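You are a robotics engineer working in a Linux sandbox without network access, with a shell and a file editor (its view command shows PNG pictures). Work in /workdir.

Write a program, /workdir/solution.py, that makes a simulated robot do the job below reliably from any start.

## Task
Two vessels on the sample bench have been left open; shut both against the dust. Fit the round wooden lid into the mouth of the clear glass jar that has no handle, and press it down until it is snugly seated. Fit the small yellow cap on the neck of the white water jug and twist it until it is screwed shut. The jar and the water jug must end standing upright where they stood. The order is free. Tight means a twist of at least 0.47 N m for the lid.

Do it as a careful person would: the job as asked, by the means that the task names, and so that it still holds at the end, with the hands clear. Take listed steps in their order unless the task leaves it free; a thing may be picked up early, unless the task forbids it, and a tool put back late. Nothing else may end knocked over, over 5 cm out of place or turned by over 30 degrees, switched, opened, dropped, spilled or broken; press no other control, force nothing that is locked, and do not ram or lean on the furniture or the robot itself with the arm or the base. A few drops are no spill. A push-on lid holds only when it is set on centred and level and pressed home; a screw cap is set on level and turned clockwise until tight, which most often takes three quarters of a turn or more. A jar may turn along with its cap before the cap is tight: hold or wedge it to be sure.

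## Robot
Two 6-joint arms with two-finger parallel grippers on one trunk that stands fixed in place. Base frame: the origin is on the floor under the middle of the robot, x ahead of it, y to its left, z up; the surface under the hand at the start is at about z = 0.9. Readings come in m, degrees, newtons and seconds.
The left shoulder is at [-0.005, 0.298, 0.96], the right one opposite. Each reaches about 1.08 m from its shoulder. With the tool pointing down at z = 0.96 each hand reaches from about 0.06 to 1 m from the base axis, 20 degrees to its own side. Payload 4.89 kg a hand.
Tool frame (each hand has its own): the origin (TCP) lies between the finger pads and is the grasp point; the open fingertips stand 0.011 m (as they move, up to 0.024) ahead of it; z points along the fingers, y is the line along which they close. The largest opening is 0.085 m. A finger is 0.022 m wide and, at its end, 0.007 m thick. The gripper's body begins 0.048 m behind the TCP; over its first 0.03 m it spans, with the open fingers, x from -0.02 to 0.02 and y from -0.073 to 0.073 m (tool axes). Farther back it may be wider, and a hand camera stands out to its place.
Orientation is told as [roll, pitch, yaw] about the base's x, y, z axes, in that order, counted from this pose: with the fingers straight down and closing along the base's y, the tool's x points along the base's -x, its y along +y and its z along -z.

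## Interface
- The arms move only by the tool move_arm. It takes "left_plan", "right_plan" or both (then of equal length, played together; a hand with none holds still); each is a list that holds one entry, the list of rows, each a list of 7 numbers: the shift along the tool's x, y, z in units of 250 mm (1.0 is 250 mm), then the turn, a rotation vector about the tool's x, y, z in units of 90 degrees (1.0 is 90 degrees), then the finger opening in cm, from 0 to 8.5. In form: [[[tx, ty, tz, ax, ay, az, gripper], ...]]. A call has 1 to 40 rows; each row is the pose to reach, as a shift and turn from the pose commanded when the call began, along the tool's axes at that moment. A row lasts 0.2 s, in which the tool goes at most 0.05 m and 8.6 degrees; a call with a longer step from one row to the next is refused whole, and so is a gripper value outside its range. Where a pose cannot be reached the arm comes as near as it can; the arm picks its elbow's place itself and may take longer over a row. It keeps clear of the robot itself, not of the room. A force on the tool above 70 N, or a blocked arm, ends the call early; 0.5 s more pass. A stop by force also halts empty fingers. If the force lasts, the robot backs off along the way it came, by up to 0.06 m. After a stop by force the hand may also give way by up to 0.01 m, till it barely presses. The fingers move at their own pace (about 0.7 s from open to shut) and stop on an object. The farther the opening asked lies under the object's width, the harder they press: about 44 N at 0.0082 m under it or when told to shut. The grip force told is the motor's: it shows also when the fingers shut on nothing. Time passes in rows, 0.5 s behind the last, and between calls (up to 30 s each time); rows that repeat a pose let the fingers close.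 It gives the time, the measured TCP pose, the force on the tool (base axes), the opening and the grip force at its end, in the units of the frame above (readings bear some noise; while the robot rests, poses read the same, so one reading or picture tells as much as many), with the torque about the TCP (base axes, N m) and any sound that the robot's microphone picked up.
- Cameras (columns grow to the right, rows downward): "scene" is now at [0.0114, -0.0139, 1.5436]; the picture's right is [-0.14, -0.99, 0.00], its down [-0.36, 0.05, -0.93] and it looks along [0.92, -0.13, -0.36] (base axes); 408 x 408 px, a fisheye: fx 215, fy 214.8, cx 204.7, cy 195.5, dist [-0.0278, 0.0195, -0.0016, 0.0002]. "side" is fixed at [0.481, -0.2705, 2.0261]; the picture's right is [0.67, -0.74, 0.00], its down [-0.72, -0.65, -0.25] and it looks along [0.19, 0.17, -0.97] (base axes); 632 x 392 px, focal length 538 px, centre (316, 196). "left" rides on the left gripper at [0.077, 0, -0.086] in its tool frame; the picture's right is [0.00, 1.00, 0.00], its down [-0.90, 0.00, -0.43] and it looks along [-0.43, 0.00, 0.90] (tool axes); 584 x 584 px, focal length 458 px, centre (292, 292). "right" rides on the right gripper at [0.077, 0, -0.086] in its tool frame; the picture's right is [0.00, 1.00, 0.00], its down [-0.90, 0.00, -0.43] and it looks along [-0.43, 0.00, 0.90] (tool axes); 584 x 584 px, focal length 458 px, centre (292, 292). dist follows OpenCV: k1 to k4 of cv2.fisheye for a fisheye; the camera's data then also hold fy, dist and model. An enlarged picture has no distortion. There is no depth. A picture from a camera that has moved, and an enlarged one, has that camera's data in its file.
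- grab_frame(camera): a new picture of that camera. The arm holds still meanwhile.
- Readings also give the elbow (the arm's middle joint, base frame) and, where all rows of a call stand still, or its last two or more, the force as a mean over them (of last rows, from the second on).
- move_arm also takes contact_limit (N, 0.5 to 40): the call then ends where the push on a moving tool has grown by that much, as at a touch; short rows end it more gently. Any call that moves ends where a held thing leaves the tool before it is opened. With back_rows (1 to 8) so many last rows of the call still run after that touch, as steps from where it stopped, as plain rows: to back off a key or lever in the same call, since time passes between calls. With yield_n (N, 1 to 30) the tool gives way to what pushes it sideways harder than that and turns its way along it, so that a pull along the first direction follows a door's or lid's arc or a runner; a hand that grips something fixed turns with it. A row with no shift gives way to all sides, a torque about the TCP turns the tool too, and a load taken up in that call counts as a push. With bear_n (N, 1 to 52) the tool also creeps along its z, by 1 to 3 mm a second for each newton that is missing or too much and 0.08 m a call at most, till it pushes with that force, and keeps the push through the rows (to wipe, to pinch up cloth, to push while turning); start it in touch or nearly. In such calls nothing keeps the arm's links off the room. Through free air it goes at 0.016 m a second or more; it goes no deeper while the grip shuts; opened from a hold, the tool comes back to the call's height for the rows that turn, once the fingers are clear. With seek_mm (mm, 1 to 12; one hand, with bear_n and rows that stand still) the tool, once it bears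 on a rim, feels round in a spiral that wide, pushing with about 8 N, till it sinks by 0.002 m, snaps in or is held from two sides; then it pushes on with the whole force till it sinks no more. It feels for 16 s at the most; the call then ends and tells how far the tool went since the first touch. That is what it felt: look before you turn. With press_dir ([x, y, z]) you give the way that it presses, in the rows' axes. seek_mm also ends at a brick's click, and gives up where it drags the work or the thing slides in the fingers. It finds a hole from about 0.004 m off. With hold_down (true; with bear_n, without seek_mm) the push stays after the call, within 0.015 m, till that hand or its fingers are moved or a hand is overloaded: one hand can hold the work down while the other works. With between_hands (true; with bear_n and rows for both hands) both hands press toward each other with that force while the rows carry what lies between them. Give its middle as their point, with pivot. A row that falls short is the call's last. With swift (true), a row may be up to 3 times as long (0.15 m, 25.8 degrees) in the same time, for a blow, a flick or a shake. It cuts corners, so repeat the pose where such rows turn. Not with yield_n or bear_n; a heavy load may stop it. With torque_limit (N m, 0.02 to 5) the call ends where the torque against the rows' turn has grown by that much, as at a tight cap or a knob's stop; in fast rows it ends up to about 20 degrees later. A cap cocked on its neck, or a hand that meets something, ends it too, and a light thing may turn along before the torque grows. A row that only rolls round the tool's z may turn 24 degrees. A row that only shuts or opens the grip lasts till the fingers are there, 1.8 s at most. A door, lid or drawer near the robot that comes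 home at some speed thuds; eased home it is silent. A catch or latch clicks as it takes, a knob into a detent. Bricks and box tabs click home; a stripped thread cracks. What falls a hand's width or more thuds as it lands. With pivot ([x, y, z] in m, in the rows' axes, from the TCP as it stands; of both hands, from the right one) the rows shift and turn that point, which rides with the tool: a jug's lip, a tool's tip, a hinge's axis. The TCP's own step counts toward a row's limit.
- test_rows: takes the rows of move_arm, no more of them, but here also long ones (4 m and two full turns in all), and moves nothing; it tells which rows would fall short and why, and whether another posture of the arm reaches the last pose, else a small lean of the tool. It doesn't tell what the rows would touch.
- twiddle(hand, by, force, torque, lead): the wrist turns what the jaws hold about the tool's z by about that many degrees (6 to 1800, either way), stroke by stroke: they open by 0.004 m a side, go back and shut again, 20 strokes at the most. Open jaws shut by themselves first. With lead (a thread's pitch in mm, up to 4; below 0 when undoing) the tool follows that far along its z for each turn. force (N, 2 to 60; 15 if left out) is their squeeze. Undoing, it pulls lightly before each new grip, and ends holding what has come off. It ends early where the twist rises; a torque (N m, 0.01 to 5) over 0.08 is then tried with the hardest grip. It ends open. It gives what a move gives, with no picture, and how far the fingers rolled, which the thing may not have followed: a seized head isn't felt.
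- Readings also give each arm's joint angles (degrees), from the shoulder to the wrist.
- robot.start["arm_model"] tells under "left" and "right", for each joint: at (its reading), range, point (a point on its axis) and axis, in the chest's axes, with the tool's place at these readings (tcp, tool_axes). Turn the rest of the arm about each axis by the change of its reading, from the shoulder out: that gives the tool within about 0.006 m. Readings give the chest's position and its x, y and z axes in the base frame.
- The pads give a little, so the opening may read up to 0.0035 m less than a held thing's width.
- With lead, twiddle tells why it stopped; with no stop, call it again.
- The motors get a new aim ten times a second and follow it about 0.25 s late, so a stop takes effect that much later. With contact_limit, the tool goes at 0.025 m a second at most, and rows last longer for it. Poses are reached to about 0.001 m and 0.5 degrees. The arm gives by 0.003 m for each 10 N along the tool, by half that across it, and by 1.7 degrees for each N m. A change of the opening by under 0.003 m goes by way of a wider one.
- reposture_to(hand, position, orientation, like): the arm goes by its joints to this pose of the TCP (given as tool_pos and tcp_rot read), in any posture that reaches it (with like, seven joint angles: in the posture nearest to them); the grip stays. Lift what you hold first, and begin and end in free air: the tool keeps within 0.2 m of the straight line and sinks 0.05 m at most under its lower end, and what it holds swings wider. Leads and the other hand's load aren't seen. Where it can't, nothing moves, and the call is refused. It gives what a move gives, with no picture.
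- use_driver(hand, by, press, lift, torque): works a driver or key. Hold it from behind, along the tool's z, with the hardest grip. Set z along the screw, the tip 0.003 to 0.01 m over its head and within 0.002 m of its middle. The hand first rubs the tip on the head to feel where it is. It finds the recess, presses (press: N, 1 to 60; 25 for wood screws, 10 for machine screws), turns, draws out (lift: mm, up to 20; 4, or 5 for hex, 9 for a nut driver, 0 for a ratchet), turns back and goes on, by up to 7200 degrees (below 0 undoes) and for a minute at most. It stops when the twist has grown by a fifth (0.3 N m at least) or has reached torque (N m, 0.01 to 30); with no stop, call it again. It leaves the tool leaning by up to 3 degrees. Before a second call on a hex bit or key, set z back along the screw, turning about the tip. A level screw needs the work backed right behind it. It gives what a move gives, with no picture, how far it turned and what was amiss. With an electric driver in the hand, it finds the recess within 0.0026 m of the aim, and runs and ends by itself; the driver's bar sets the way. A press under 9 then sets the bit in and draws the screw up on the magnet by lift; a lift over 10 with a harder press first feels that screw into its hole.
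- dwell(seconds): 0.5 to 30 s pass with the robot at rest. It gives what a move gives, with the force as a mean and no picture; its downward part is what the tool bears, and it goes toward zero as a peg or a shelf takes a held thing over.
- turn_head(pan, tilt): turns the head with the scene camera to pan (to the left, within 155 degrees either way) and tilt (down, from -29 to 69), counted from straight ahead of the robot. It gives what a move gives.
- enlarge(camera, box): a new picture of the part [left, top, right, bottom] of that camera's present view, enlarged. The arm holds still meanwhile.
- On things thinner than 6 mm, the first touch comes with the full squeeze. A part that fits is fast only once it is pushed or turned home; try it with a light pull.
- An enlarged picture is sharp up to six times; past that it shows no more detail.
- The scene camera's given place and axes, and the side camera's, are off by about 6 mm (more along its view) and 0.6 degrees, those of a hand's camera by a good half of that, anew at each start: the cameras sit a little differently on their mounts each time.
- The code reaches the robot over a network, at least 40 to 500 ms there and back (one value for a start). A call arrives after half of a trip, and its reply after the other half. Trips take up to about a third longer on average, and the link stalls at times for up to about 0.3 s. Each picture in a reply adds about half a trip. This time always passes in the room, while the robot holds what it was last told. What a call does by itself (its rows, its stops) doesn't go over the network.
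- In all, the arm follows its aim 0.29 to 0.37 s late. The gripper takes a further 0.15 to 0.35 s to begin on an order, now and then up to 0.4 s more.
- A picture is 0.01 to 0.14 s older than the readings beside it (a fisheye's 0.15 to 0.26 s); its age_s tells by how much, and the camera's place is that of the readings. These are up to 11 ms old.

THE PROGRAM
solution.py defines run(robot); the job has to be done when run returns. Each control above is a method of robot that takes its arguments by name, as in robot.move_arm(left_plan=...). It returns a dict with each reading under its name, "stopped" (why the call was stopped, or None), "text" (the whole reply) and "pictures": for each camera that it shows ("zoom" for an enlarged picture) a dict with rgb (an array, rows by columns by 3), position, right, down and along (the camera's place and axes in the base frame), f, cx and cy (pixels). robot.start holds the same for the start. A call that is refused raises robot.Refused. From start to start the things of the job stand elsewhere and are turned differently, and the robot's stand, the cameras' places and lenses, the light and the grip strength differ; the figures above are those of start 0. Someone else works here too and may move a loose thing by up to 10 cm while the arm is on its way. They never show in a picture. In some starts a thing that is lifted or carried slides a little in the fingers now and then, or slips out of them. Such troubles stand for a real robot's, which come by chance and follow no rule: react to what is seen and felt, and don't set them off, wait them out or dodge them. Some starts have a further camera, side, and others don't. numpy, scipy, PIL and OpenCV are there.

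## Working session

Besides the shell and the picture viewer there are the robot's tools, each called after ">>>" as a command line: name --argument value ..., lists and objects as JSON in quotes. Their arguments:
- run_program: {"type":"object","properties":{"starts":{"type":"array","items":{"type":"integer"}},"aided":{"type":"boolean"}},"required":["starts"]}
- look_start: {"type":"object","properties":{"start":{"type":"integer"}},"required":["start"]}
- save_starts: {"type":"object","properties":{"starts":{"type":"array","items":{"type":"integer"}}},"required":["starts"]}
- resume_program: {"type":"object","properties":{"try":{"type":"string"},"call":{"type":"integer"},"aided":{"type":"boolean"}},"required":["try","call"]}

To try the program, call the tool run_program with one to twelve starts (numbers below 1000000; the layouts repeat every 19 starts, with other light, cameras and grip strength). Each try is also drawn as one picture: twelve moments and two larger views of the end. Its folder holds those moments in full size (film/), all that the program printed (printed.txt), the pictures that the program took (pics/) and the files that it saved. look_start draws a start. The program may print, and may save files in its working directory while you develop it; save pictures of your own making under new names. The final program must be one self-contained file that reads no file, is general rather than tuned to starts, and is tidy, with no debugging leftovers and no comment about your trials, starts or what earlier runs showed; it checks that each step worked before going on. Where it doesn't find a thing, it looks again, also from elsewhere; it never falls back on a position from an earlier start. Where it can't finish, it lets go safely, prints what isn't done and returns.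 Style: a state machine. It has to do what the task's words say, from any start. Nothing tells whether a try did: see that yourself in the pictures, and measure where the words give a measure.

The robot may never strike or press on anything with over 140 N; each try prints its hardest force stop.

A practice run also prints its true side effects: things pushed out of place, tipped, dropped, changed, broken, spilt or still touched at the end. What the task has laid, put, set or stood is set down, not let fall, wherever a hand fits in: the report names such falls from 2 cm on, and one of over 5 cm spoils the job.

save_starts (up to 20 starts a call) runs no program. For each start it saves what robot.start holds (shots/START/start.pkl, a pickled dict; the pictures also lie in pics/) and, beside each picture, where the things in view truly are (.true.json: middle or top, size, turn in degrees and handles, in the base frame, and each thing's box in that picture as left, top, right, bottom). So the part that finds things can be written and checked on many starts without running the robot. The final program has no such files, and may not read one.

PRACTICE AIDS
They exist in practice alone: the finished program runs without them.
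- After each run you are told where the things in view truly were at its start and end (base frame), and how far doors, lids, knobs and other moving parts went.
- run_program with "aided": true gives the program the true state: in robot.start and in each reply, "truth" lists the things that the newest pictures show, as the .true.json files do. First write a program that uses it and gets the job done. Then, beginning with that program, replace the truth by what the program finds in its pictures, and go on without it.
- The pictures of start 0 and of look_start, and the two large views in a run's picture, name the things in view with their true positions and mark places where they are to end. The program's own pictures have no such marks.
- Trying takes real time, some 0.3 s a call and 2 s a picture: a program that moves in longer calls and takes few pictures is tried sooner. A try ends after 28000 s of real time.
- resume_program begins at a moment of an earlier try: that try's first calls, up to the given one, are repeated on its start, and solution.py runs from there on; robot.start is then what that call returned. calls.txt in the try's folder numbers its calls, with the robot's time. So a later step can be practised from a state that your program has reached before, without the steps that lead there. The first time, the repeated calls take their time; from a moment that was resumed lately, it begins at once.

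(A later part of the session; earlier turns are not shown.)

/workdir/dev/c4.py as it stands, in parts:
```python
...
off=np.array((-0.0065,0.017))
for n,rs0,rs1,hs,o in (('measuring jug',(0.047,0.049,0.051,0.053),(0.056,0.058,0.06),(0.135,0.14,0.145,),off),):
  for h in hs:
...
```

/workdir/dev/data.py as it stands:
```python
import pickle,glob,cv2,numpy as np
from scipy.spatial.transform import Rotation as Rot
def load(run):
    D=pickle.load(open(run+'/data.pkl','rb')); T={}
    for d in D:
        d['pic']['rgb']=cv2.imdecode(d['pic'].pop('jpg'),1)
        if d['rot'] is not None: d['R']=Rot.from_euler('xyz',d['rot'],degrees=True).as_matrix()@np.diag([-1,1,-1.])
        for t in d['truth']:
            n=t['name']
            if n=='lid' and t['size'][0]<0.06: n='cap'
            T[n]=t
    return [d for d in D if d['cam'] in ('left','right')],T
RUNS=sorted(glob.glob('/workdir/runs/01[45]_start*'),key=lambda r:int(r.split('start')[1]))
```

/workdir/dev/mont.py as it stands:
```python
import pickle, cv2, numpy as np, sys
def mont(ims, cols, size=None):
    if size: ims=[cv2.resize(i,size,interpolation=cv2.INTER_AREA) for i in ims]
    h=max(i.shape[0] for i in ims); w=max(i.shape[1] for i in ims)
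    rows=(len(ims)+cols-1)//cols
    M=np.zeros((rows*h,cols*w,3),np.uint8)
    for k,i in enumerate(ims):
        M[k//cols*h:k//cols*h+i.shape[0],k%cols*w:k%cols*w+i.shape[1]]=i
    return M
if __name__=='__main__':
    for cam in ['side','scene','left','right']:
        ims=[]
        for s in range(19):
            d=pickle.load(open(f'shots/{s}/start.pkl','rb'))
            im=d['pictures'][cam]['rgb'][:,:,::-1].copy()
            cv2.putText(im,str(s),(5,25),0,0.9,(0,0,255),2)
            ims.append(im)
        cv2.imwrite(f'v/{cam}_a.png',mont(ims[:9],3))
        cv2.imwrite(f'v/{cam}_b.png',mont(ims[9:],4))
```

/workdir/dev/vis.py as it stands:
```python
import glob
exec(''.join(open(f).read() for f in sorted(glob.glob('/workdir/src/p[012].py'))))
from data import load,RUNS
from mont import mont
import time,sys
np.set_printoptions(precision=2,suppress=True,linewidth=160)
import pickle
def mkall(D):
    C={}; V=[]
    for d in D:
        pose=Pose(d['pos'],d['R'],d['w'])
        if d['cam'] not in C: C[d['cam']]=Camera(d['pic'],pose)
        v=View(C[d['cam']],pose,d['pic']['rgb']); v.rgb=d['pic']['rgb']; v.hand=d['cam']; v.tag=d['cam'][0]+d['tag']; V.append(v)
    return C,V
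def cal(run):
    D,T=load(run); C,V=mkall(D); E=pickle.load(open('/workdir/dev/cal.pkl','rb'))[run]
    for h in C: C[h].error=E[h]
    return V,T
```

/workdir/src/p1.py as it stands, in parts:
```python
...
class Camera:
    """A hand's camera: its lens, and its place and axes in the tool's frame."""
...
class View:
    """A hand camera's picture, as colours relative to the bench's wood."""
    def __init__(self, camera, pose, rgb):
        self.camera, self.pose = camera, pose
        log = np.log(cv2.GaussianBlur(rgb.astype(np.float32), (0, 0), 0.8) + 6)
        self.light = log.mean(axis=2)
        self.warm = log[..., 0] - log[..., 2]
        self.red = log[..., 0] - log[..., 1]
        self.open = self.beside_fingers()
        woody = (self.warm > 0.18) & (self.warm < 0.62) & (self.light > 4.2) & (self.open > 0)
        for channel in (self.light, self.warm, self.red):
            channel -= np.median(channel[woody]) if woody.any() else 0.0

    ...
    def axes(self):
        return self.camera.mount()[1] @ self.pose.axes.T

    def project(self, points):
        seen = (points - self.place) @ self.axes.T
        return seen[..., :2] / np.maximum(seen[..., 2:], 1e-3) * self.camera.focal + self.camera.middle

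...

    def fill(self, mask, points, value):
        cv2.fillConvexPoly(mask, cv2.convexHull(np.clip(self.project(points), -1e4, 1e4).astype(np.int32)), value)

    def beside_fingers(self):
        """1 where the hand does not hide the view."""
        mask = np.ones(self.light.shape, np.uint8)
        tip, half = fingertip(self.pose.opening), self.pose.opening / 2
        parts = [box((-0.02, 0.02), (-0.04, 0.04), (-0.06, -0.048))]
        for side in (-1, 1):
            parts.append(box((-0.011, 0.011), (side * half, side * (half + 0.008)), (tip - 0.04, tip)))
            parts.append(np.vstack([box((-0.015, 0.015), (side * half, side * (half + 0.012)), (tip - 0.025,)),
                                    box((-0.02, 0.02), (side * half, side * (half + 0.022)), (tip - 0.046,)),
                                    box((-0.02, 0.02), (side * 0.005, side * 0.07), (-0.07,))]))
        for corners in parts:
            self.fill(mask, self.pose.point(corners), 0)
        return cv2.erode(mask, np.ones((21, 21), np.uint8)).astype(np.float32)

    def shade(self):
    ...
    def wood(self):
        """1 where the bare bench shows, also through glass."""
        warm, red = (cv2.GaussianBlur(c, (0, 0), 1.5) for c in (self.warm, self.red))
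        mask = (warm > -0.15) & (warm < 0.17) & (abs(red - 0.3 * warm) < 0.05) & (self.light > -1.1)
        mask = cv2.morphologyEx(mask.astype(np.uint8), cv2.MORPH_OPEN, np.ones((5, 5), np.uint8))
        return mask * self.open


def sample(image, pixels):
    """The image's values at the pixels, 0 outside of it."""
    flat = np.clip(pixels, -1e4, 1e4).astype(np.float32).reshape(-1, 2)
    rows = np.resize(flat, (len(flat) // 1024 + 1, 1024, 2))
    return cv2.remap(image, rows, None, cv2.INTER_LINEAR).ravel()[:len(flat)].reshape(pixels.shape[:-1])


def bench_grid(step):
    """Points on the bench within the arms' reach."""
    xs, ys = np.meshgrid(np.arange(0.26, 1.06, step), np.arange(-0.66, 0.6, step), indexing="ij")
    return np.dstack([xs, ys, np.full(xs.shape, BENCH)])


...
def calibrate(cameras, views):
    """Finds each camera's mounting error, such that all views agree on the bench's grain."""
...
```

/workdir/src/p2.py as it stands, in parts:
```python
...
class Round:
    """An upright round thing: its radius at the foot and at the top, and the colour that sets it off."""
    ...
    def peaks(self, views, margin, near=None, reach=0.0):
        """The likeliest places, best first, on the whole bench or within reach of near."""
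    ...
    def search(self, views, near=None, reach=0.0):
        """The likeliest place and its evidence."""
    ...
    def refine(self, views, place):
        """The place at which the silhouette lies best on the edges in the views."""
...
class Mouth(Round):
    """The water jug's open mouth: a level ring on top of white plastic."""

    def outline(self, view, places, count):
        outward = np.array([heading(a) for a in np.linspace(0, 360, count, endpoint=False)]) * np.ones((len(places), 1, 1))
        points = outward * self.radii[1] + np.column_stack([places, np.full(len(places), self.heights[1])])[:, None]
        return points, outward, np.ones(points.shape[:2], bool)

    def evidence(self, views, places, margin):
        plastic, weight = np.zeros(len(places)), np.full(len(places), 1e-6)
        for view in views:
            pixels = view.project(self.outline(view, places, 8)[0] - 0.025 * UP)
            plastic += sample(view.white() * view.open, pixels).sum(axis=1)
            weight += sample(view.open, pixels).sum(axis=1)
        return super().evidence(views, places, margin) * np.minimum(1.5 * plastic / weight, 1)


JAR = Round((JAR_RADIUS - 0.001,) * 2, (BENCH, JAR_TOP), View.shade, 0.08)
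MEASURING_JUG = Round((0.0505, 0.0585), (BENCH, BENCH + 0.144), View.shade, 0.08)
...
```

```bash
cd /workdir/src && cat > p0.py <<'E'
"""Shuts the glass jar with its wooden lid, and the water jug with its screw cap.

The lid is wider than a gripper opens, so both hands carry it between their fingertips. The cap is run down in
the right hand's grip and then tightened with the fingertips pressed on its top, which also pins the jug.
Lengths are in metres, angles in degrees and forces in newtons, in the base frame unless said otherwise.
"""
import itertools

import cv2
import numpy as np
from scipy import ndimage
from scipy.optimize import least_squares
from scipy.spatial.transform import Rotation

HANDS = ("left", "right")
SIDE = {"left": 1, "right": -1}
UP = np.array([0.0, 0.0, 1.0])
OPEN, SHUT = 0.085, 0.0
FINGER_HALF_WIDTH = 0.011

BENCH = 0.9
TRAVEL_HEIGHT = BENCH + 0.27
JAR_RADIUS, JAR_TOP = 0.05, BENCH + 0.164
LID_RADIUS, LID_HEIGHT, PLUG_HEIGHT = 0.05, 0.025, 0.0085
MOUTH_RADIUS, MOUTH_TOP, NECK_TOP = 0.021, BENCH + 0.186, BENCH + 0.198
CAP_RADIUS, CAP_HEIGHT = 0.024, 0.022
LID_SEAT = JAR_TOP - PLUG_HEIGHT
CAP_SEAT = BENCH + 0.182


class Trouble(Exception):
    """A step did not work out."""


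# ---------------------------------------------------------------- geometry

def heading(angle):
    return np.array([np.cos(np.radians(angle)), np.sin(np.radians(angle)), 0.0])


def at(place, z):
    return np.array([place[0], place[1], z])


def apart(a, b):
    """The level distance between two places."""
    return np.hypot(a[0] - b[0], a[1] - b[1])


def box(xs, ys, zs):
    return np.array(list(itertools.product(xs, ys, zs)), float)


def drum(place, radius, foot, top):
    """Points round the foot and the top of an upright cylinder."""
    return np.array([at(place, z) + radius * heading(a) for z in (foot, top) for a in range(0, 360, 20)])


def fingertip(opening):
    """How far the fingertips stand ahead of the TCP."""
    return np.sqrt(0.05715**2 - (opening / 2 - 0.005) ** 2) - 0.0321


class Pose:
    """A hand's place, its roll, pitch and yaw, and its opening."""

    def __init__(self, place, angles, opening):
        self.place, self.angles, self.opening = np.array(place, float), np.array(angles, float), opening
        self.axes = Rotation.from_euler("xyz", self.angles, degrees=True).as_matrix() * [-1, 1, -1]

    @staticmethod
    def putting(local, point, yaw, lean, opening):
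        """The pose that puts a point of the tool on a point of the room; the fingers lean towards the yaw."""
        turned = Pose(point, (0, -lean, yaw), opening)
        return turned.shifted(-turned.axes @ local)

    def point(self, local):
        return self.place + np.asarray(local) @ self.axes.T

    def local(self, point):
        return (point - self.place) @ self.axes

    def shifted(self, shift):
        return Pose(self.place + shift, self.angles, self.opening)

    def raised(self, z):
        return self.shifted(max(z - self.place[2], 0) * UP)

    def opened(self, opening):
        return Pose(self.place, self.angles, opening)

    def turned(self, pivot, turn):
        """Turned by roll, pitch and yaw about a point of the tool."""
        turned = Pose(self.place, self.angles + turn, self.opening)
        return turned.shifted(self.point(pivot) - turned.point(pivot))

    def towards(self, other, share):
        return Pose(self.place + share * (other.place - self.place),
                    self.angles + share * (other.angles - self.angles), other.opening)


class Arm:
    """An arm's joints for a pose of its hand: whether it reaches, and the room that it takes up."""

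    UPPER, FORE, LONGEST = 0.425, 0.392, 0.808

    def __init__(self, hand, pose):
        self.pose = pose
        wrist = pose.point((0, 0, -0.242))
        offset = wrist - self.shoulder(hand)
        swing = self.bearing(hand, wrist) + SIDE[hand] * np.degrees(np.arcsin(min(0.134 / np.hypot(*offset[:2]), 1)))
        ahead, across = heading(swing), heading(swing + 90)
        back = np.cross(across, pose.axes[:, 2])
        knuckle = wrist + 0.1 * back / np.linalg.norm(back)
        end = knuckle + SIDE[hand] * 0.127 * across
        out, up = (end - self.shoulder(hand)) @ ahead, end[2] - self.shoulder(hand)[2]
        length = np.hypot(out, up)
        bend = np.arccos(np.clip((self.UPPER**2 + length**2 - self.FORE**2) / (2 * self.UPPER * length), -1, 1))
        rise = np.arctan2(up, out) + bend
        elbow = self.shoulder(hand) + self.UPPER * (np.cos(rise) * ahead + np.sin(rise) * UP)
        self.links = (elbow, end, knuckle, wrist, pose.point((0, 0, -0.11)))
        self.reaches = length < self.LONGEST and out > 0.15 and abs(pose.angles[2] - swing) < 168

    @staticmethod
    def shoulder(hand):
        return np.array([0.06, 0.42 * SIDE[hand], 0.96])

    @staticmethod
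    def bearing(hand, place):
        """The heading from the shoulder to a place."""
        offset = place[:2] - Arm.shoulder(hand)[:2]
        return np.degrees(np.arctan2(offset[1], offset[0]))

    def hand_points(self):
        """Points on the surface of the fingers, the gripper and its camera."""
        tip, half = fingertip(self.pose.opening), self.pose.opening / 2
        levels = ((tip, 0.011, half + 0.008), (tip - 0.012, 0.011, half + 0.01), (tip - 0.025, 0.014, half + 0.018),
                  (tip - 0.04, 0.018, half + 0.03), (-0.048, 0.02, max(half + 0.031, 0.06)), (-0.075, 0.02, 0.068))
        points = [box((-x, x), np.linspace(-y, y, 7), (z,)) for z, x, y in levels]
        points.append(box((-0.055, -0.03, 0.03, 0.055, 0.075, 0.097), (-0.022, 0, 0.022), (-0.078, -0.112)))
        return self.pose.point(np.vstack(points))

    def spheres(self):
        """Centres and radii of spheres that stand for the hand and the forearm."""
        links = np.vstack([np.linspace(a, b, 6) for a, b in zip(self.links, self.links[1:])])
        points = self.hand_points()
        return np.vstack([points, links]), np.append(np.zeros(len(points)), np.full(len(links), 0.042))


def gap_between(poses):
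    """The least distance between the two arms."""
    (a, a_radii), (b, b_radii) = (Arm(hand, poses[hand]).spheres() for hand in HANDS)
    return (np.linalg.norm(a[:, None] - b, axis=2) - a_radii[:, None] - b_radii).min()


def within_reach(poses):
    return all(Arm(hand, pose).reaches for hand, pose in poses.items())

E
python3 - <<'E'
s=open('p1.py').read()
s=s.replace('''    def fill(self, mask, points, value):
        cv2.fillConvexPoly(mask, cv2.convexHull(np.clip(self.project(points), -1e4, 1e4).astype(np.int32)), value)

    def beside_fingers(self):
        """1 where the hand does not hide the view."""
        mask = np.ones(self.light.shape, np.uint8)
        tip''','''    def hide(self, points):
        """Leaves out the part of the picture that a body with these corners covers."""
        hull = cv2.convexHull(np.clip(self.project(points), -1e4, 1e4).astype(np.int32))
        cv2.fillConvexPoly(self.open, hull, 0)
        cv2.polylines(self.open, [hull], True, 0, 14)

    def hide_fingers(self):
        tip''')
s=s.replace('''            self.fill(mask, self.pose.point(corners), 0)
        return cv2.erode(mask, np.ones((21, 21), np.uint8)).astype(np.float32)
''','''            self.hide(self.pose.point(corners))
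''')
s=s.replace('''        self.open = self.beside_fingers()
''','''        self.open = np.ones(self.light.shape, np.float32)
        self.hide_fingers()
''')
open('p1.py','w').write(s)
s=open('p2.py').read()
a=s.index('JAR = Round')
s=s[:a]+'''def lid_at(foot):
    return Round((LID_RADIUS,) * 2, (foot + PLUG_HEIGHT, foot + LID_HEIGHT), View.lid_colour, 0.6)


def cap_at(foot):
    return Round((CAP_RADIUS,) * 2, (foot, foot + CAP_HEIGHT), View.yellow, 0.6)


JAR = Round((JAR_RADIUS - 0.001,) * 2, (BENCH, JAR_TOP), View.shade, 0.08)
MEASURING_JUG = Round((0.0505, 0.0585), (BENCH, BENCH + 0.144), View.shade, 0.08)
JUG = Round((0.055, 0.04), (BENCH + 0.02, BENCH + 0.16), View.white, 0.6)
MOUTH = Mouth((MOUTH_RADIUS,) * 2, (MOUTH_TOP,) * 2, View.hollow, 0.15)


class Room:
    """Where the things of the job stand, and how near a hand would come to them and to the other clutter."""

    STEP = 0.008
    BULK = {"jar": ((0.051, LID_SEAT + LID_HEIGHT),), "measuring jug": ((0.06, BENCH + 0.145),),
            "jug": ((0.071, BENCH + 0.17), (0.026, CAP_SEAT + CAP_HEIGHT)),
            "lid": ((LID_RADIUS, BENCH + LID_HEIGHT),), "cap": ((CAP_RADIUS, BENCH + CAP_HEIGHT),)}

    def __init__(self, views, places):
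        """Clutter may stand wherever no view sees the bare bench past it."""
        self.places = places
        grid = bench_grid(self.STEP)
        self.origin = grid[0, 0] + self.STEP / 2 * UP
        cells = grid[:, :, None] + np.arange(self.STEP / 2, 0.3, self.STEP)[:, None] * UP
        bare, seen = np.zeros(cells.shape[:3]), np.zeros(cells.shape[:3])
        for view in views:
            pixels = view.project(cells)
            bare += sample(cv2.morphologyEx(view.wood(), cv2.MORPH_CLOSE, np.ones((9, 9))), pixels)
            seen += sample(view.open, pixels)
        plain = ndimage.binary_opening(bare[..., 0] > np.maximum(0.75 * seen[..., 0], 0.5), np.ones((5, 5)))
        labels = ndimage.label(plain)[0]
        largest = labels == np.bincount(labels[plain], minlength=1).argmax()
        self.bench = cv2.fillConvexPoly(np.zeros(plain.shape, np.uint8), cv2.convexHull(np.argwhere(largest)[:, ::-1]), 1)
        cluttered = ndimage.binary_erosion(self.bench, iterations=2)
        for name, place in places.items():
            cluttered &= np.linalg.norm(grid[..., :2] - place, axis=2) > self.BULK[name][0][0] + 0.012
        filled = np.cumprod(bare < 0.15 * seen + 0.4, axis=2) * cluttered[..., None] > 0
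        self.to_any = (ndimage.distance_transform_edt(~filled) - 0.5) * self.STEP
        filled[..., int(0.1 / self.STEP):] = False
        self.to_low = (ndimage.distance_transform_edt(~filled) - 0.5) * self.STEP

    def look_up(self, field, points):
        return ndimage.map_coordinates(field, ((points - self.origin) / self.STEP).T[:field.ndim], order=1, mode="nearest")

    def clearance(self, points, radii=0.0, but=()):
        """The distance to what surely stands there, and to what may: tall clutter, and the measuring jug's handle."""
        def to_cylinder(place, radius, top):
            out, above = np.linalg.norm(points[:, :2] - place, axis=1) - radius, points[:, 2] - top
            return np.where(np.maximum(out, above) > 0, np.hypot(np.maximum(out, 0), np.maximum(above, 0)),
                            np.maximum(out, above))

        sure, maybe = [self.look_up(self.to_low, points)], [self.look_up(self.to_any, points)]
        for name, place in self.places.items():
            if name not in but:
                sure += [to_cylinder(place, *size) for size in self.BULK[name]]
        if "measuring jug" in self.places:
            maybe.append(to_cylinder(self.places["measuring jug"], 0.105, BENCH + 0.13))
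        return (np.array(sure) - radii).min(), (np.array(maybe) - radii).min()

    def ease(self, poses, but=()):
        """How freely the hands fit at these poses: below 0 they do not, and at 1 they have ample room."""
        if not within_reach(poses):
            return -1.0
        sure, maybe = np.min([self.clearance(*Arm(hand, pose).spheres(), but) for hand, pose in poses.items()], axis=0)
        if len(poses) == 2:
            sure = min(sure, gap_between(poses))
        return min(sure - 0.004, 0.02) / 0.02 * (0.85 + 0.15 * np.clip(maybe / 0.02, -1, 1))

'''
open('p2.py','w').write(s)
E
cat > p3.py <<'E'

# ---------------------------------------------------------------- moving

class Arms:
    """Moves the hands through poses in the base frame, and takes their pictures."""

    GIVE = np.array([0.0003, 0.0003, 0.0005])
    ROWS_A_CALL = 24

    def __init__(self, robot):
        self.robot, self.readings = robot, robot.start
        self.aim = {hand: self.pose(hand).opened(OPEN) for hand in HANDS}
        self.cameras = {hand: Camera(robot.start["pictures"][hand], self.pose(hand)) for hand in HANDS}

    def pose(self, hand):
        roll, pitch, yaw = self.readings[hand + "_tcp_rot"]
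        middle = -25 * SIDE[hand]
        angles = (roll, pitch, (yaw - middle + 180) % 360 - 180 + middle)
        return Pose(self.readings[hand + "_tool_pos"], angles, self.readings[hand + "_width"])

    def force(self, hand):
        return np.array(self.readings[hand + "_contact_force"])

    def torque(self, hand, pivot):
        """The torque on the hand about a point of the tool."""
        return self.readings[hand + "_ft_torque"] - np.cross(self.pose(hand).axes @ pivot, self.force(hand))

    def look(self, hand, reply=None):
        reply = reply or self.robot.grab_frame(camera=hand)
        view = View(self.cameras[hand], self.pose(hand), reply["pictures"][hand]["rgb"])
        other = HANDS[hand == "left"]
        points = Arm(other, self.pose(other)).hand_points()
        if ((points - view.place) @ view.axes[2]).min() > 0.02:
            view.hide(points)
        return view

    def move(self, *stations, step=0.04, turn=7.0, rest=0, **options):
        """Goes straight from station to station (each a pose by hand); tells whether the way was cut short."""
        rows, last = [], {hand: self.aim[hand] for hand in stations[0]}
        for station in stations:
            count = int(np.ceil(max(max(np.linalg.norm(pose.place - last[hand].place) / step,
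                                        abs(pose.angles - last[hand].angles).sum() / turn, 1)
                                    for hand, pose in station.items())))
            rows += [{hand: last[hand].towards(pose, k / count) for hand, pose in station.items()}
                     for k in range(1, count + 1)]
            last = station
        calls = [rows[k:k + self.ROWS_A_CALL] for k in range(0, len(rows), self.ROWS_A_CALL)]
        calls[-1] += [last] * rest
        for call in calls:
            plans = {hand + "_plan": [[self.row(self.aim[hand], row[hand]) for row in call]] for hand in last}
            self.readings = self.robot.move_arm(**plans, **options)
            self.aim.update(call[-1])
            if self.readings["stopped"] or not all(self.arrived(hand) for hand in last):
                for hand in last:
                    self.aim[hand] = self.pose(hand).shifted(-self.force(hand) * self.GIVE).opened(call[-1][hand].opening)
                return True
        for hand in last:
            if np.linalg.norm(self.force(hand)) < 2:
                self.aim[hand] = self.pose(hand).towards(self.aim[hand], 0.5)
        return False

    @staticmethod
    def row(start, pose):
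        turn = Rotation.from_matrix(start.axes.T @ pose.axes).as_rotvec(degrees=True)
        return [float(value) for value in (*start.local(pose.place) / 0.25, *turn / 90, pose.opening * 100)]

    def arrived(self, hand):
        pose, aim, load = self.pose(hand), self.aim[hand], np.linalg.norm(self.force(hand))
        return (np.linalg.norm(pose.place - aim.place) < 0.008 + 0.001 * load
                and abs(pose.angles - aim.angles).max() < 2.5 + 0.2 * load)

    def go(self, *stations, **options):
        if self.move(*stations, **options):
            raise Trouble("a hand was stopped on its way")

    def touch(self, station, limit=3.0):
        """Feels its way to the station; tells whether it met something."""
        return self.move(station, step=0.0015, contact_limit=limit)

    def rise(self, hands, z=TRAVEL_HEIGHT):
        """Straight up, or as near to that as the arm reaches; a stop for a thing left behind is passed over."""
        for _ in range(3):
            station = {hand: self.aim[hand].raised(z) for hand in hands if self.aim[hand].place[2] < z - 0.005}
            for hand in station:
                for _ in range(15):
                    if not Arm(hand, station[hand]).reaches:
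                        station[hand] = station[hand].shifted(-0.01 * heading(Arm.bearing(hand, station[hand].place)))
            if not station or not self.move(station, step=0.03):
                return
        raise Trouble("a hand could not be raised")

    def travel(self, station, **options):
        """Goes to a station over the things on the bench, by a way that is in reach and keeps the arms apart."""
        self.rise(station)
        start = {hand: self.aim[hand] for hand in station}
        turned = {hand: Pose(start[hand].place, pose.angles, pose.opening) for hand, pose in station.items()}
        shifted = {hand: Pose(pose.place, start[hand].angles, pose.opening) for hand, pose in station.items()}
        drawn_in = {hand: Pose((0.42, 0.24 * SIDE[hand], TRAVEL_HEIGHT + 0.04), pose.angles, pose.opening)
                    for hand, pose in shifted.items()}
        spun = {hand: Pose(drawn_in[hand].place, pose.angles, pose.opening) for hand, pose in station.items()}
        for way in ([station], [turned, station], [shifted, station], [drawn_in, spun, station]):
            passed = [{hand: a[hand].towards(b[hand], share) for hand in station}
                      for a, b in zip([start] + way, way) for share in np.linspace(0.1, 1, 10)]
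            if all(within_reach(poses) and gap_between({**self.aim, **poses}) > 0.015 for poses in passed):
                break
        self.go(*way, **options)

    def bear(self, hand, pivot, force, turn=0.0, roll=0.0, **options):
        """Works towards a plumb push of this force, while turning clockwise about a point of the tool."""
        shift = np.clip((self.force(hand) - force * UP) * self.GIVE, -0.012, 0.012)
        count = int(abs(turn) / 5) + 1
        stations = [{hand: self.aim[hand].turned(pivot, share * np.array([roll, 0, -turn])).shifted(share * shift)}
                    for share in np.arange(1, count + 1) / count]
        return self.move(*stations, step=0.004, turn=5.5, rest=3, **options)

    def unload(self, hand, pivot):
        for _ in range(6):
            if self.force(hand)[2] > 3:
                self.bear(hand, pivot, max(self.force(hand)[2] - 20, 0))

E
cat > p4.py <<'E'

# ---------------------------------------------------------------- the job

LID_OPENING, LID_LEAN, LID_GRIP = 0.05, 12, 0.017
CAP_OPENING = 0.064
TWIST_OPENING, TWIST_LEAN, TWIST_FORCE, TIGHT = 0.034, 35, 55, 0.6


def around_lid(place, foot, axis, gap, opening=LID_OPENING):
    """Both hands, face to face along the axis, each with its fingertips this gap away from the lid's edge."""
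    corner = np.array([-FINGER_HALF_WIDTH, 0, fingertip(LID_OPENING)])
    out = (np.sqrt(LID_RADIUS**2 - LID_OPENING**2 / 4) + gap) * heading(axis)
    centre = at(place, foot + LID_GRIP)
    return {"left": Pose.putting(corner, centre + out, axis - 180, LID_LEAN, opening),
            "right": Pose.putting(corner, centre - out, axis, LID_LEAN, opening)}


def around_cap(place, foot, yaw, lean, opening):
    """The right hand with its pads beside the cap and the fingertips just above its lower edge."""
    grip = foot + 0.002 + FINGER_HALF_WIDTH * np.sin(np.radians(lean)) + 0.008 * np.cos(np.radians(lean))
    return Pose.putting(np.array([0, 0, fingertip(2 * CAP_RADIUS) - 0.008]), at(place, grip), yaw, lean, opening)


def lowest_edge(opening, lean):
    """The point of the tool that is midway between where the fingertips meet a level top."""
    return np.array([FINGER_HALF_WIDTH * np.sign(lean), 0, fingertip(opening)])


def looking_at(hand, target, yaw, distance):
    """The steepest pose in reach that has the target in the clear part of the hand camera's picture."""
    for lean in range(-10, 45, 5):
        pose = Pose.putting(np.array([0.077 - 0.3 * distance, 0, 0.954 * distance - 0.086]), target, yaw, lean, OPEN)
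        pose = pose.raised(TRAVEL_HEIGHT + 0.02)
        if Arm(hand, pose).reaches:
            break
    return pose


class Job:
    """The state machine: each state does one step, checks it, and returns the next state."""

    ROUNDS = 5
    REST = {hand: Pose((0.36, 0.36 * SIDE[hand], BENCH + 0.34), (0, 0, 0), OPEN) for hand in HANDS}
    SURVEY = ({"left": Pose((0.42, 0.14, BENCH + 0.37), (0, -8, 0), OPEN),
               "right": Pose((0.54, -0.22, BENCH + 0.38), (0, -14, 0), OPEN)},
              {"left": Pose((0.54, 0.15, BENCH + 0.37), (0, 20, 55), OPEN),
               "right": Pose((0.57, -0.22, BENCH + 0.38), (0, 15, -55), OPEN)},
              {"left": Pose((0.53, 0.28, BENCH + 0.37), (0, 0, -75), OPEN),
               "right": Pose((0.6, -0.31, BENCH + 0.37), (0, 0, 75), OPEN)})
    ELSEWHERE = ({"left": (0.5, 0.35), "right": (0.5, -0.1)}, {"left": (0.5, 0.05), "right": (0.55, -0.42)},
                 {"left": (0.78, 0.15), "right": (0.8, -0.4)}, {"left": (0.65, 0.35), "right": (0.8, -0.1)})

    def __init__(self, robot):
        self.arms = Arms(robot)
        self.first_views = [self.arms.look(hand, robot.start) for hand in HANDS]
        self.left_to_do = {"lid": self.ROUNDS, "cap": self.ROUNDS}
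        self.done, self.troubles = set(), {}
        self.task, self.room, self.held = "lid", None, None
        self.on_vessel = {}

    def run(self):
        state = self.survey
        while state:
            try:
                state = state()
            except (Trouble, self.arms.robot.Refused) as trouble:
                state = self.note(trouble)
        for task, vessel in (("lid", "jar"), ("cap", "water jug")):
            print(f"The {vessel} is shut." if task in self.done else
                  f"Not done: the {vessel} is not shut with its {task}; {self.troubles.get(task, 'it was not tried')}.")

    def note(self, trouble):
        """Counts a trouble against the present task; the state that clears up after it follows."""
        self.troubles[self.task] = str(trouble)
        self.left_to_do[self.task] -= 1
        return self.let_go if self.left_to_do[self.task] > -3 else None

    def open_tasks(self):
        return [task for task, rounds in self.left_to_do.items() if task not in self.done and rounds > 0]

    def next_task(self):
        if not self.open_tasks():
            return self.retire
        self.task = self.open_tasks()[0]
        for name in ("lid", "jar") if self.task == "lid" else ("cap", "jug"):
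            if name not in self.room.places and name not in self.on_vessel:
                raise Trouble(f"the {name} was not found")
        if self.task == "lid":
            return self.check_lid if "lid" in self.on_vessel else self.reach_for_lid
        return self.tighten_cap if "cap" in self.on_vessel else self.reach_for_cap

    def retire(self):
        self.arms.travel(self.REST)

    def let_go(self):
        """Sets down whatever is held where it was taken from, and lifts the hands clear."""
        arms, held, self.held = self.arms, self.held, None
        if held:
            above = {hand: pose.raised(max(arms.aim[hand].place[2], BENCH + 0.25)) for hand, pose in held.items()}
            if max(apart(arms.aim[hand].place, pose.place) for hand, pose in held.items()) > 0.01:
                arms.move({hand: arms.aim[hand].raised(above[hand].place[2]) for hand in held}, step=0.01)
                arms.move(above, step=0.01, turn=1 if len(held) == 2 else 6)
            arms.move({hand: pose.shifted(0.012 * UP) for hand, pose in held.items()}, contact_limit=6)
            arms.touch(held)
        for hand in HANDS:
            arms.unload(hand, np.zeros(3))
        if held or arms.aim["right"].opening == SHUT:
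            arms.move({hand: arms.aim[hand].opened(CAP_OPENING + 0.006) for hand in held or ["right"]}, rest=2)
        arms.rise(HANDS)
        return self.survey if self.open_tasks() else self.retire

    # ------------------------------------------------------------ looking round

    def survey(self):
        arms, views = self.arms, self.first_views
        for station in self.SURVEY:
            arms.travel(station)
            views += [arms.look(hand) for hand in HANDS]
        if self.room is None:
            calibrate(list(arms.cameras.values()), views)
        self.first_views = []
        places = self.find_small_things(views)
        for targets in self.ELSEWHERE:
            if {"jar", "lid", "cap"} <= {*places, *self.done} or self.on_vessel:
                break
            arms.travel({hand: looking_at(hand, at(place, BENCH), Arm.bearing(hand, np.array(place)), 0.45)
                         for hand, place in targets.items()})
            views += [arms.look(hand) for hand in HANDS]
            places = self.find_small_things(views)
        self.room = Room(views, places)
        self.find_jug(views)
        return self.next_task

    def find_small_things(self, views):
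        places, self.on_vessel = {}, {}
        for name, shape in (("jar", JAR), ("measuring jug", MEASURING_JUG), ("lid", lid_at(BENCH)), ("cap", cap_at(BENCH))):
            place, evidence = shape.search(views)
            if evidence > 0.4:
                places[name] = (evidence, shape.refine(views, place))
        if {"jar", "measuring jug"} <= {*places} and apart(places["jar"][1], places["measuring jug"][1]) < 0.08:
            del places[min(("jar", "measuring jug"), key=lambda name: places[name][0])]
        return {name: place for name, (_, place) in places.items()}

    def find_jug(self, views):
        """Looks closely at each white thing in turn, till one has the jug's mouth."""
        self.arms.travel({"left": self.REST["left"]})
        likely = [place for place in JUG.peaks(views, 0.03) if self.room.look_up(self.room.bench, at(place, BENCH)[None])]
        for guess in likely[:4]:
            close = []
            for aside in (-30, 30):
                yaw = Arm.bearing("right", guess) + aside
                self.arms.travel({"right": looking_at("right", at(guess, MOUTH_TOP - 0.02), yaw, 0.28)})
                close.append(self.arms.look("right"))
            place, evidence = MOUTH.search(close, guess, 0.13)
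            if evidence > 0.45:
                self.room = Room(views + close, {**self.room.places, "jug": MOUTH.refine(close, place)})
                return

    def spot(self, name, shape, views, reach=0.13):
        """Finds a thing again near its last place; tells how far it has moved."""
        before = self.room.places[name]
        place, evidence = shape.search(views, before, reach)
        if evidence < 0.35:
            raise Trouble(f"the {name} was not seen near its place")
        self.room.places[name] = shape.refine(views, place)
        return apart(before, self.room.places[name])

    # ------------------------------------------------------------ the lid

    def lid_axes(self, place, foot, but):
        """The ease of holding the lid at this place, by axis."""
        return {axis: min(self.room.ease(around_lid(place, foot, axis, 0.008), but),
                          1 if within_reach(around_lid(place, max(foot, BENCH + 0.215), axis, 0.008)) else -1)
                for axis in range(0, 200, 5)}

    def reach_for_lid(self):
        arms, places = self.arms, self.room.places
        eases = self.lid_axes(places["lid"], BENCH, ["lid"])
        at_jar = self.lid_axes(places["jar"], LID_SEAT, ["lid", "jar"])
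        self.axis = max(eases, key=lambda axis: eases[axis] + 0.1 * at_jar[axis])
        if eases[self.axis] < 0:
            raise Trouble("there is no room for both hands at the lid")
        arms.travel(around_lid(places["lid"], BENCH + 0.215, self.axis, 0.008))
        views = [arms.look(hand) for hand in HANDS]
        moved = self.spot("lid", lid_at(BENCH), views)
        return self.reach_for_lid if moved > 0.008 else self.grasp_lid

    def grasp_lid(self):
        arms, places = self.arms, self.room.places
        arms.go(around_lid(places["lid"], BENCH + 0.06, self.axis, 0.008), contact_limit=4)
        if self.spot("lid", lid_at(BENCH), [arms.look(hand) for hand in HANDS]) > 0.008:
            return self.reach_for_lid
        arms.go(around_lid(places["lid"], BENCH + 0.02, self.axis, 0.007), contact_limit=4)
        arms.go(around_lid(places["lid"], BENCH, self.axis, 0.007), step=0.003, contact_limit=4)
        for self.gap in (-0.003, -0.0045, -0.006, -0.0075):
            arms.go(around_lid(places["lid"], BENCH, self.axis, self.gap), step=0.002, rest=3)
            if self.squeeze() > 7:
                self.held = around_lid(places["lid"], BENCH, self.axis, self.gap)
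                return self.carry_lid
        raise Trouble("the lid was not felt between the hands")

    def squeeze(self):
        return (self.arms.force("left") - self.arms.force("right")) @ heading(self.axis) / 2

    def shift_lid(self, place, foot, axis):
        """Carries the lid straight to a place, turning the hands about it."""
        start = (self.arms.aim["left"].place + self.arms.aim["right"].place) / 2
        start_foot = start[2] - around_lid(start, 0, self.axis, self.gap)["left"].place[2]
        shares = np.linspace(0, 1, int(abs(axis - self.axis) / 2) + 2)[1:]
        stations = [around_lid(start[:2] + s * (place - start[:2]), start_foot + s * (foot - start_foot),
                               self.axis + s * (axis - self.axis), self.gap) for s in shares]
        stopped = self.arms.move(*stations, step=0.01, rest=3)
        self.axis = axis
        if self.squeeze() < 3:
            self.held = None
            raise Trouble("the lid slipped from the hands")
        if stopped:
            raise Trouble("the hands were stopped while they carried the lid")

    def carry_lid(self):
        self.shift_lid(self.room.places["lid"], BENCH + 0.205, self.axis)
        return self.hover_lid

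    def hover_lid(self):
        jar = self.room.places["jar"]
        eases = self.lid_axes(jar, LID_SEAT, ["lid", "jar"])
        axis = max(eases, key=lambda axis: eases[axis] - abs(axis - self.axis) / 300)
        if eases[axis] < 0:
            raise Trouble("there is no room for both hands at the jar")
        for foot in (BENCH + 0.205, JAR_TOP + 0.012):
            self.shift_lid(self.room.places["jar"], foot, axis)
            views = [self.arms.look(hand) for hand in HANDS]
            for view in views:
                view.hide(drum(self.room.places["jar"], LID_RADIUS, foot, foot + LID_HEIGHT))
            if self.spot("jar", JAR, views) > 0.006:
                self.shift_lid(jar, BENCH + 0.205, axis)
                return self.hover_lid
        return self.seat_lid

    def seat_lid(self):
        arms, jar = self.arms, self.room.places["jar"]
        self.shift_lid(jar, JAR_TOP + 0.005, self.axis)
        arms.touch(around_lid(jar, LID_SEAT - 0.004, self.axis, self.gap), 4)
        level = around_lid(jar, LID_SEAT, self.axis, self.gap)
        if np.mean([arms.pose(hand).place[2] - level[hand].place[2] for hand in HANDS]) > 0.005:
            raise Trouble("the lid met the jar's rim")
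        self.held = None
        arms.move({hand: arms.aim[hand].opened(OPEN) for hand in HANDS}, rest=3)
        arms.rise(HANDS)
        self.on_vessel["lid"] = self.room.places.pop("lid")
        return self.check_lid

    def check_lid(self):
        arms, jar = self.arms, self.room.places["jar"]
        views = [arms.look(hand) for hand in HANDS]
        place, evidence = lid_at(LID_SEAT).search(views, jar, 0.03)
        if evidence < 0.35 or apart(lid_at(LID_SEAT).refine(views, place), jar) > 0.005:
            raise Trouble("the lid does not lie in the jar's mouth")
        return self.press_lid

    def press_lid(self):
        arms, jar = self.arms, self.room.places["jar"]
        top = LID_SEAT + LID_HEIGHT
        for lean, hand in itertools.product((0, 15, 30), HANDS):
            tips = lowest_edge(SHUT, lean)
            pose = Pose.putting(tips, at(jar, top), Arm.bearing(hand, jar), lean, SHUT)
            if within_reach({hand: pose.raised(TRAVEL_HEIGHT)}):
                break
        other = HANDS[hand == "left"]
        arms.travel({other: self.REST[other]})
        arms.travel({hand: pose.raised(TRAVEL_HEIGHT)})
        self.spot("jar", lid_at(LID_SEAT), [arms.look(hand)])
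        arms.go({hand: pose.shifted(0.014 * UP)}, contact_limit=4)
        if not arms.touch({hand: pose.shifted(-0.008 * UP)}):
            raise Trouble("the lid was not felt on the jar")
        for force in (15, 35, 35):
            arms.bear(hand, tips, force)
        proud = arms.pose(hand).point(tips)[2] - top
        arms.unload(hand, tips)
        arms.rise([hand])
        if proud > 0.003:
            raise Trouble("the lid did not go home in the jar")
        self.done.add("lid")
        return self.next_task

    # ------------------------------------------------------------ the cap

    def swing(self, pose_at):
        """The widest run of yaws, from high to low, over which the right hand fits at the jug."""
        middle = round(Arm.bearing("right", self.room.places["jug"]))
        runs = [[]]
        for yaw in range(middle + 55, middle - 56, -5):
            pose = pose_at(yaw)
            fits = within_reach({"right": pose.shifted(0.04 * UP)})
            if fits and self.room.ease({"right": pose}, ["jug", "cap"]) > 0:
                runs[-1].append(yaw)
            else:
                runs.append([])
        widest = max(runs, key=len) or [middle]
        return widest[0], widest[-1]

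    def cap_swing(self, lean):
        return self.swing(lambda yaw: around_cap(self.room.places["jug"], CAP_SEAT, yaw, lean, CAP_OPENING))

    def reach_for_cap(self):
        arms, places = self.arms, self.room.places
        arms.travel({"left": self.REST["left"]})
        arms.travel({"right": looking_at("right", at(places["cap"], BENCH), Arm.bearing("right", places["cap"]), 0.38)})
        self.spot("cap", cap_at(BENCH), [arms.look("right")])
        merits = {}
        for lean in (10, 20, 26, 32):
            first, last = self.cap_swing(lean)
            for yaw in range(-100, 160, 5) if first - last >= 60 else ():
                pose = around_cap(places["cap"], BENCH, yaw, lean, CAP_OPENING)
                ease = self.room.ease({"right": pose}, ["cap"])
                if ease > 0 and within_reach({"right": pose.raised(TRAVEL_HEIGHT)}):
                    merits[yaw, lean] = ease + min(first - last, 90) / 150 - abs(yaw - 20) / 600 - abs(lean - 20) / 60
        if not merits:
            raise Trouble("there is no room for the hand at the cap")
        self.yaw, self.lean = max(merits, key=merits.get)
        return self.grasp_cap

    def grasp_cap(self):
        arms, places = self.arms, self.room.places

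        def above(height):
            return {"right": around_cap(places["cap"], BENCH + height, self.yaw, self.lean, CAP_OPENING)}

        arms.travel(above(0.245))
        arms.go(above(0.05), contact_limit=4)
        if self.spot("cap", cap_at(BENCH), [arms.look("right")]) > 0.006:
            return self.reach_for_cap
        arms.go(above(0.026), contact_limit=4)
        arms.go(above(0), step=0.003, contact_limit=4)
        arms.go({"right": arms.aim["right"].opened(SHUT)}, rest=3)
        self.check_grip()
        self.held = {"right": arms.aim["right"]}
        self.in_hand = arms.pose("right").local(at(places["cap"], BENCH)) * [1, 0, 1]
        arms.rise(["right"])
        return self.hover_cap

    def check_grip(self):
        if abs(self.arms.pose("right").opening - 2 * CAP_RADIUS) > 0.004:
            self.held = None
            raise Trouble("the cap is not in the fingers")

    def holding_cap(self, foot, yaw):
        return {"right": Pose.putting(self.in_hand, at(self.room.places["jug"], foot), yaw, self.lean, SHUT)}

    def look_past_cap(self):
        self.check_grip()
        view = self.arms.look("right")
        foot = view.pose.point(self.in_hand)
        view.hide(drum(foot, CAP_RADIUS, foot[2], foot[2] + CAP_HEIGHT))
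        return view

    def hover_cap(self):
        arms = self.arms
        first, last = self.cap_swing(self.lean)
        if first - last < 30:
            raise Trouble("the jug is out of the hand's reach")
        arms.travel(self.holding_cap(NECK_TOP + 0.045, (first + last) / 2))
        views = [self.look_past_cap()]
        if self.spot("jug", MOUTH, views) > 0.012:
            return self.hover_cap
        views = []
        for foot, yaw in ((NECK_TOP + 0.024, max(last, first - 70)), (NECK_TOP + 0.018, first)):
            arms.go(self.holding_cap(foot, yaw))
            views.append(self.look_past_cap())
            if self.spot("jug", MOUTH, views[-1:]) > 0.006:
                return self.hover_cap
        self.room.places["jug"] = MOUTH.refine(views, self.room.places["jug"])
        return self.set_cap

    def set_cap(self):
        arms = self.arms
        yaw = arms.aim["right"].angles[2]
        arms.go(self.holding_cap(NECK_TOP + 0.006, yaw), step=0.004, contact_limit=4)
        touched = arms.touch(self.holding_cap(CAP_SEAT - 0.01, yaw), 4)
        self.check_grip()
        if not touched or arms.pose("right").point(self.in_hand)[2] > CAP_SEAT + 0.005:
            raise Trouble("the cap did not go over the jug's neck")
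        self.held = None
        self.on_vessel["cap"] = self.room.places.pop("cap")
        return self.run_cap_down

    def run_cap_down(self):
        """Turns the cap in the grip through most of the thread, bearing down so that the jug stays put."""
        arms, pivot = self.arms, self.in_hand
        first, last = self.cap_swing(self.lean)
        remaining = 220
        while remaining > 0:
            stroke = min(first - last, remaining)
            count = int(np.ceil(stroke / 30))
            arms.bear("right", pivot, 14)
            for _ in range(count):
                arms.bear("right", pivot, 14, stroke / count)
                if arms.torque("right", pivot)[2] > 0.16:
                    remaining = 0
                    break
            remaining -= stroke
            self.check_grip()
            arms.unload("right", pivot)
            arms.go({"right": arms.aim["right"].opened(CAP_OPENING)}, rest=2)
            if remaining > 0:
                arms.go(*({"right": arms.aim["right"].turned(pivot, (0, 0, back))} for back in np.linspace(0, stroke, 18)[1:]))
                arms.go({"right": arms.aim["right"].opened(SHUT)}, rest=3)
                self.check_grip()
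        arms.rise(["right"], NECK_TOP + 0.06)
        return self.tighten_cap

    def tighten_cap(self):
        """Presses both fingertips on the cap's top and turns till the twist is there."""
        arms, places = self.arms, self.room.places
        tips = lowest_edge(TWIST_OPENING, TWIST_LEAN)
        top = CAP_SEAT + CAP_HEIGHT

        def on_top(height, yaw):
            return Pose.putting(tips, at(places["jug"], top + height), yaw, TWIST_LEAN, TWIST_OPENING)

        first, last = self.swing(lambda yaw: on_top(0, yaw))
        first = min(first, round(Arm.bearing("right", places["jug"])) + 25)
        arms.travel({"right": on_top(0.045, last + 10)})
        views = [arms.look("right")]
        arms.go({"right": on_top(0.035, first)})
        views.append(arms.look("right"))
        if self.spot("jug", cap_at(CAP_SEAT - 0.001), views) > 0.01:
            return self.tighten_cap
        arms.go({"right": on_top(0.008, first)}, step=0.01, contact_limit=4)
        if not arms.touch({"right": on_top(-0.012, first)}):
            raise Trouble("the cap was not felt on the jug")
        twists = [0.0]
        for force in (15, 30, 45, TWIST_FORCE):
            self.twist(tips, force, 0)
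        while arms.aim["right"].angles[2] > last + 3 and twists[-1] < TIGHT:
            twists.append(self.twist(tips, TWIST_FORCE, 6 if twists[-1] < 0.15 else 2.5))
            if len(twists) > 5 and twists[-4] > 0.25 and twists[-1] < twists[-4] + 0.02:
                break
        arms.unload("right", tips)
        arms.rise(["right"], NECK_TOP + 0.06)
        if max(twists) < TIGHT:
            raise Trouble(f"the cap's twist came to only {max(twists):.2f} N m")
        self.done.add("cap")
        return self.next_task

    def twist(self, tips, force, turn):
        """One step of turning with the load shared evenly between the fingertips; gives the twist."""
        roll, _, yaw = self.arms.aim["right"].angles
        evened = np.clip(roll + 1.5 * self.arms.torque("right", tips) @ heading(yaw), -2.5, 2.5)
        if self.arms.bear("right", tips, force, turn, evened - roll):
            raise Trouble("the hand was stopped while it pressed on the cap")
        return self.arms.torque("right", tips)[2]


def run(robot):
    Job(robot).run()
E
cd ../dev; cat > hook.py <<'E'


# ---- development hook
import pickle as _pk, traceback as _tb, time as _time, functools as _ft
_LOG=open('log.txt','w'); _DATA=[]; _T={}
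np.set_printoptions(precision=4,suppress=True,linewidth=200)
def _log(*a): print(*a,file=_LOG,flush=True)
def _say(*a): print(*a); _log(*a)
def _truth(r):
    o={}
    for t in r.get('truth') or []:
        n={'sample jar':'jar','deionised water jug':'jug'}.get(t['name'],t['name'])
        if n=='lid' and t['size'][0]<0.06: n='cap'
        if n in ('jar','jug','lid','cap'): o[n]=t
    return o
class _R:
    def __init__(s,r): s._r=r; s.start=r.start; s.Refused=r.Refused; s.last=r.start; s.n=0; _T.update(_truth(r.start))
    def __getattr__(s,k):
        def f(**kw):
            r=getattr(s._r,k)(**kw); s.n+=1
            if k=='grab_frame':
                h=kw['camera']; p=dict(r['pictures'][h]); p['jpg']=cv2.imencode('.png',p.pop('rgb'))[1]; l=s.last; t=_truth(r); _T.update(t)
                _DATA.append(dict(tag=str(s.n),state=_T.get('state'),cam=h,pic=p,truth=r.get('truth') or [],pos=l[h+'_tool_pos'],rot=l[h+'_tcp_rot'],w=l[h+'_width'],all={x:l[x] for x in l if x.endswith(('_pos','_rot','_width'))}))
                _log('  #%d look'%s.n,h,*['%s %s y%s t%s'%(n,x['centre'],x['yaw'],x['tilt']) for n,x in t.items()])
            elif 'left_tool_pos' in r:
                s.last=r; ex=[l[:110] for l in r['text'].split('\n') if not l.startswith(('clock','left','right','chest','head'))]
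                _log('  #%d t%.0f'%(s.n,r['clock']),*['%s %s %s F%s T%s w%s g%s'%(h[0].upper(),r[h+'_tool_pos'],r[h+'_tcp_rot'],r[h+'_contact_force'],r[h+'_ft_torque'],r[h+'_width'],r[h+'_grip_force']) for h in HANDS if h+'_plan' in kw],ex or '')
                for l in ex:
                    if 'heard' in l or 'left the' in l: _say('   #%d'%s.n,l)
            return r
        return f
def _wrap(cls,name,after):
    f=getattr(cls,name)
    @_ft.wraps(f)
    def g(self,*a,**k):
        r=f(self,*a,**k); after(self,a,r); return r
    setattr(cls,name,g)
def _state(name):
    f=getattr(Job,name)
    def g(self):
        _T['state']=name; _log('==',name,'#%d'%self.arms.robot.n); print(name+'#%d'%self.arms.robot.n,end=' ')
        return f(self)
    setattr(Job,name,g)
for _n,_f in list(vars(Job).items()):
    if callable(_f) and _f.__code__.co_argcount==1 and _n not in ('run','open_tasks','squeeze','check_grip','look_past_cap','next_task'): _state(_n)
def _e(n,p): return np.round((p[:2]-_T[n]['centre'][:2])*1000,1) if n in _T else np.round(p,4)
_wrap(Job,'spot',lambda s,a,r:_log('   spot',a[0],'moved %.1f'%(r*1000),'err',_e(a[0],s.room.places[a[0]])))
_wrap(Round,'search',lambda s,a,r:_log('   search',s.colour.__name__,'%.3f'%s.heights[0],r[0],'%.2f'%r[1]))
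_wrap(Job,'note',lambda s,a,r:_say('\nTROUBLE',a[0]))
def _tw(s,a,r):
    _log('   twist %.2f'%r); _T.setdefault('tw',[]).append(round(float(r),2))
_wrap(Job,'twist',_tw)
def run(robot):
    R=_R(robot); t=_time.process_time()
    for h in HANDS:
        p=dict(robot.start['pictures'][h]); p['jpg']=cv2.imencode('.png',p.pop('rgb'))[1]; l=robot.start
        _DATA.append(dict(tag='0',state='start',cam=h,pic=p,truth=l.get('truth') or [],pos=l[h+'_tool_pos'],rot=l[h+'_tcp_rot'],w=l[h+'_width']))
    try:
        j=Job(R); j.run()
        print('twists',_T.get('tw',[])[-8:],'cpu %.0f'%(_time.process_time()-t))
        _pk.dump({h:c.error for h,c in j.arms.cameras.items()},open('cal.pkl','wb'))
    except Exception:
        _say(_tb.format_exc()[-900:])
    _pk.dump(_DATA,open('data.pkl','wb'))
E
cd ..; cat > build.sh <<'E'
#!/bin/bash
cd /workdir; cat src/p[0-9].py > solution.py; [ "$1" = final ] || cat dev/hook.py >> solution.py; python3 -m py_compile solution.py
E
chmod +x build.sh; ./build.sh
cd dev; python3 - <<'E'
s=open('vis.py').read()
s=s.replace("p[012].py","p[0-9].py").replace("pose=Pose(d['pos'],d['R'],d['w'])","pose=Pose(d['pos'],d['rot'],d['w'])")
open('vis.py','w').write(s)
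E
cat > c7.py <<'E'
from vis import *
ims=[]
for run in RUNS:
    V,T=cal(run); t=time.time()
    P={k:np.array(T[n]['centre'][:2]) for k,n in (('jar','sample jar'),('jug','deionised water jug'),('lid','lid'),('cap','cap'),('measuring jug','measuring jug'))}
    P['measuring jug']+=(-0.0065,0.017)
    j=Job.__new__(Job); j.room=Room(V,P)
    e=j.lid_axes(P['lid'],BENCH,['lid']); f=j.lid_axes(P['jar'],LID_SEAT,['lid','jar'])
    ch=lambda v:'.' if v==-1 else '-' if v<0 else str(int(min(v,0.99)*10))
    c={yaw:j.room.ease({'right':around_cap(P['cap'],BENCH,yaw,20,CAP_OPENING)},['cap']) for yaw in range(-100,160,10)}
    print(run[-2:],''.join(map(ch,e.values())),''.join(map(ch,f.values())),''.join(map(ch,c.values())),[a-b for a,b in [j.cap_swing(l) for l in (10,20,26,32)]],'%.1f'%(time.time()-t))
E
python3 c7.py
```

```text
38 .793-------------------------........... 999999999999999999999999999999999999.... 99999999999999999987666789 [110, 110, 110, 110] 0.5
39 ...70---------------------.............. 9999999999999999999999999999999999999999 -------2014789987311137999 [85, 110, 110, 110] 0.5
40 ..95----------------0-----.............. 9999999999999999999999999999999999999999 -----887777542--0-------0- [105, 110, 110, 110] 0.5
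41 .-------------------------------........ 9999999741-------------------24899999999 -------------------------- [110, 110, 110, 110] 0.5
42 ...20-----------------------------...... .77777777777777778888999................ 99999999999999999999999999 [110, 110, 110, 110] 0.5
43 ..------------------------.............. 9999999999999999999999999999999999999999 999999999988877771------77 [110, 110, 110, 110] 0.5
44 ..83-------------------------........... 9999999999999999999999999999999999999999 99999999999999999999999999 [110, 110, 110, 110] 0.5
45 5573---------------------------04897.... 9999999999999999999999999999999999999999 -0-49999999999998643------ [110, 110, 110, 110] 0.5
46 ...50---------------------.............. 999999999999999999999999999999999999999. -------0135320------------ [0, 60, 90, 110] 0.5
47 ..93-------------------------........... 9999999999999999999999999999999999999999 6------9999999999999768--- [110, 110, 110, 110] 0.5
48 ...0----------------------.............. 9999999988999999999999999999999999999999 999999999998887772-----074 [110, 110, 110, 110] 0.5
49 ...50---------------------.............. 9999999988777788999999999999999999999999 67689999999999999999999999 [110, 110, 110, 110] 0.5
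50 9999850-----------------------014899.... 9999999999999999999999999999999999999999 43899999999999999999888889 [110, 110, 110, 110] 0.5
51 ..95-------------------------........... 99999999999999999999999999999999999999.. 65320--------------------- [110, 110, 110, 110] 0.5
52 .770--------------00-----------0........ 9999999999999999999999999999999999999999 95555999999999999999999999 [0, 110, 110, 110] 0.5
53 .792---------------------------0........ 9999999999999999999999999999999999999999 ---08999999999999988888999 [110, 110, 110, 110] 0.5
54 ..95-------------------------........... 9999999999999999999999999999999999999999 -0899999999999999999999999 [110, 110, 110, 110] 0.5
55 ..93---------------------------0........ 9999999999999999999999999999999999999999 889999999988877771------77 [110, 110, 110, 110] 0.5
56 ..74---------------------------0........ 9999999999999999999999999999999999999999 ----1999888777556-------55 [110, 110, 110, 110] 0.5
```

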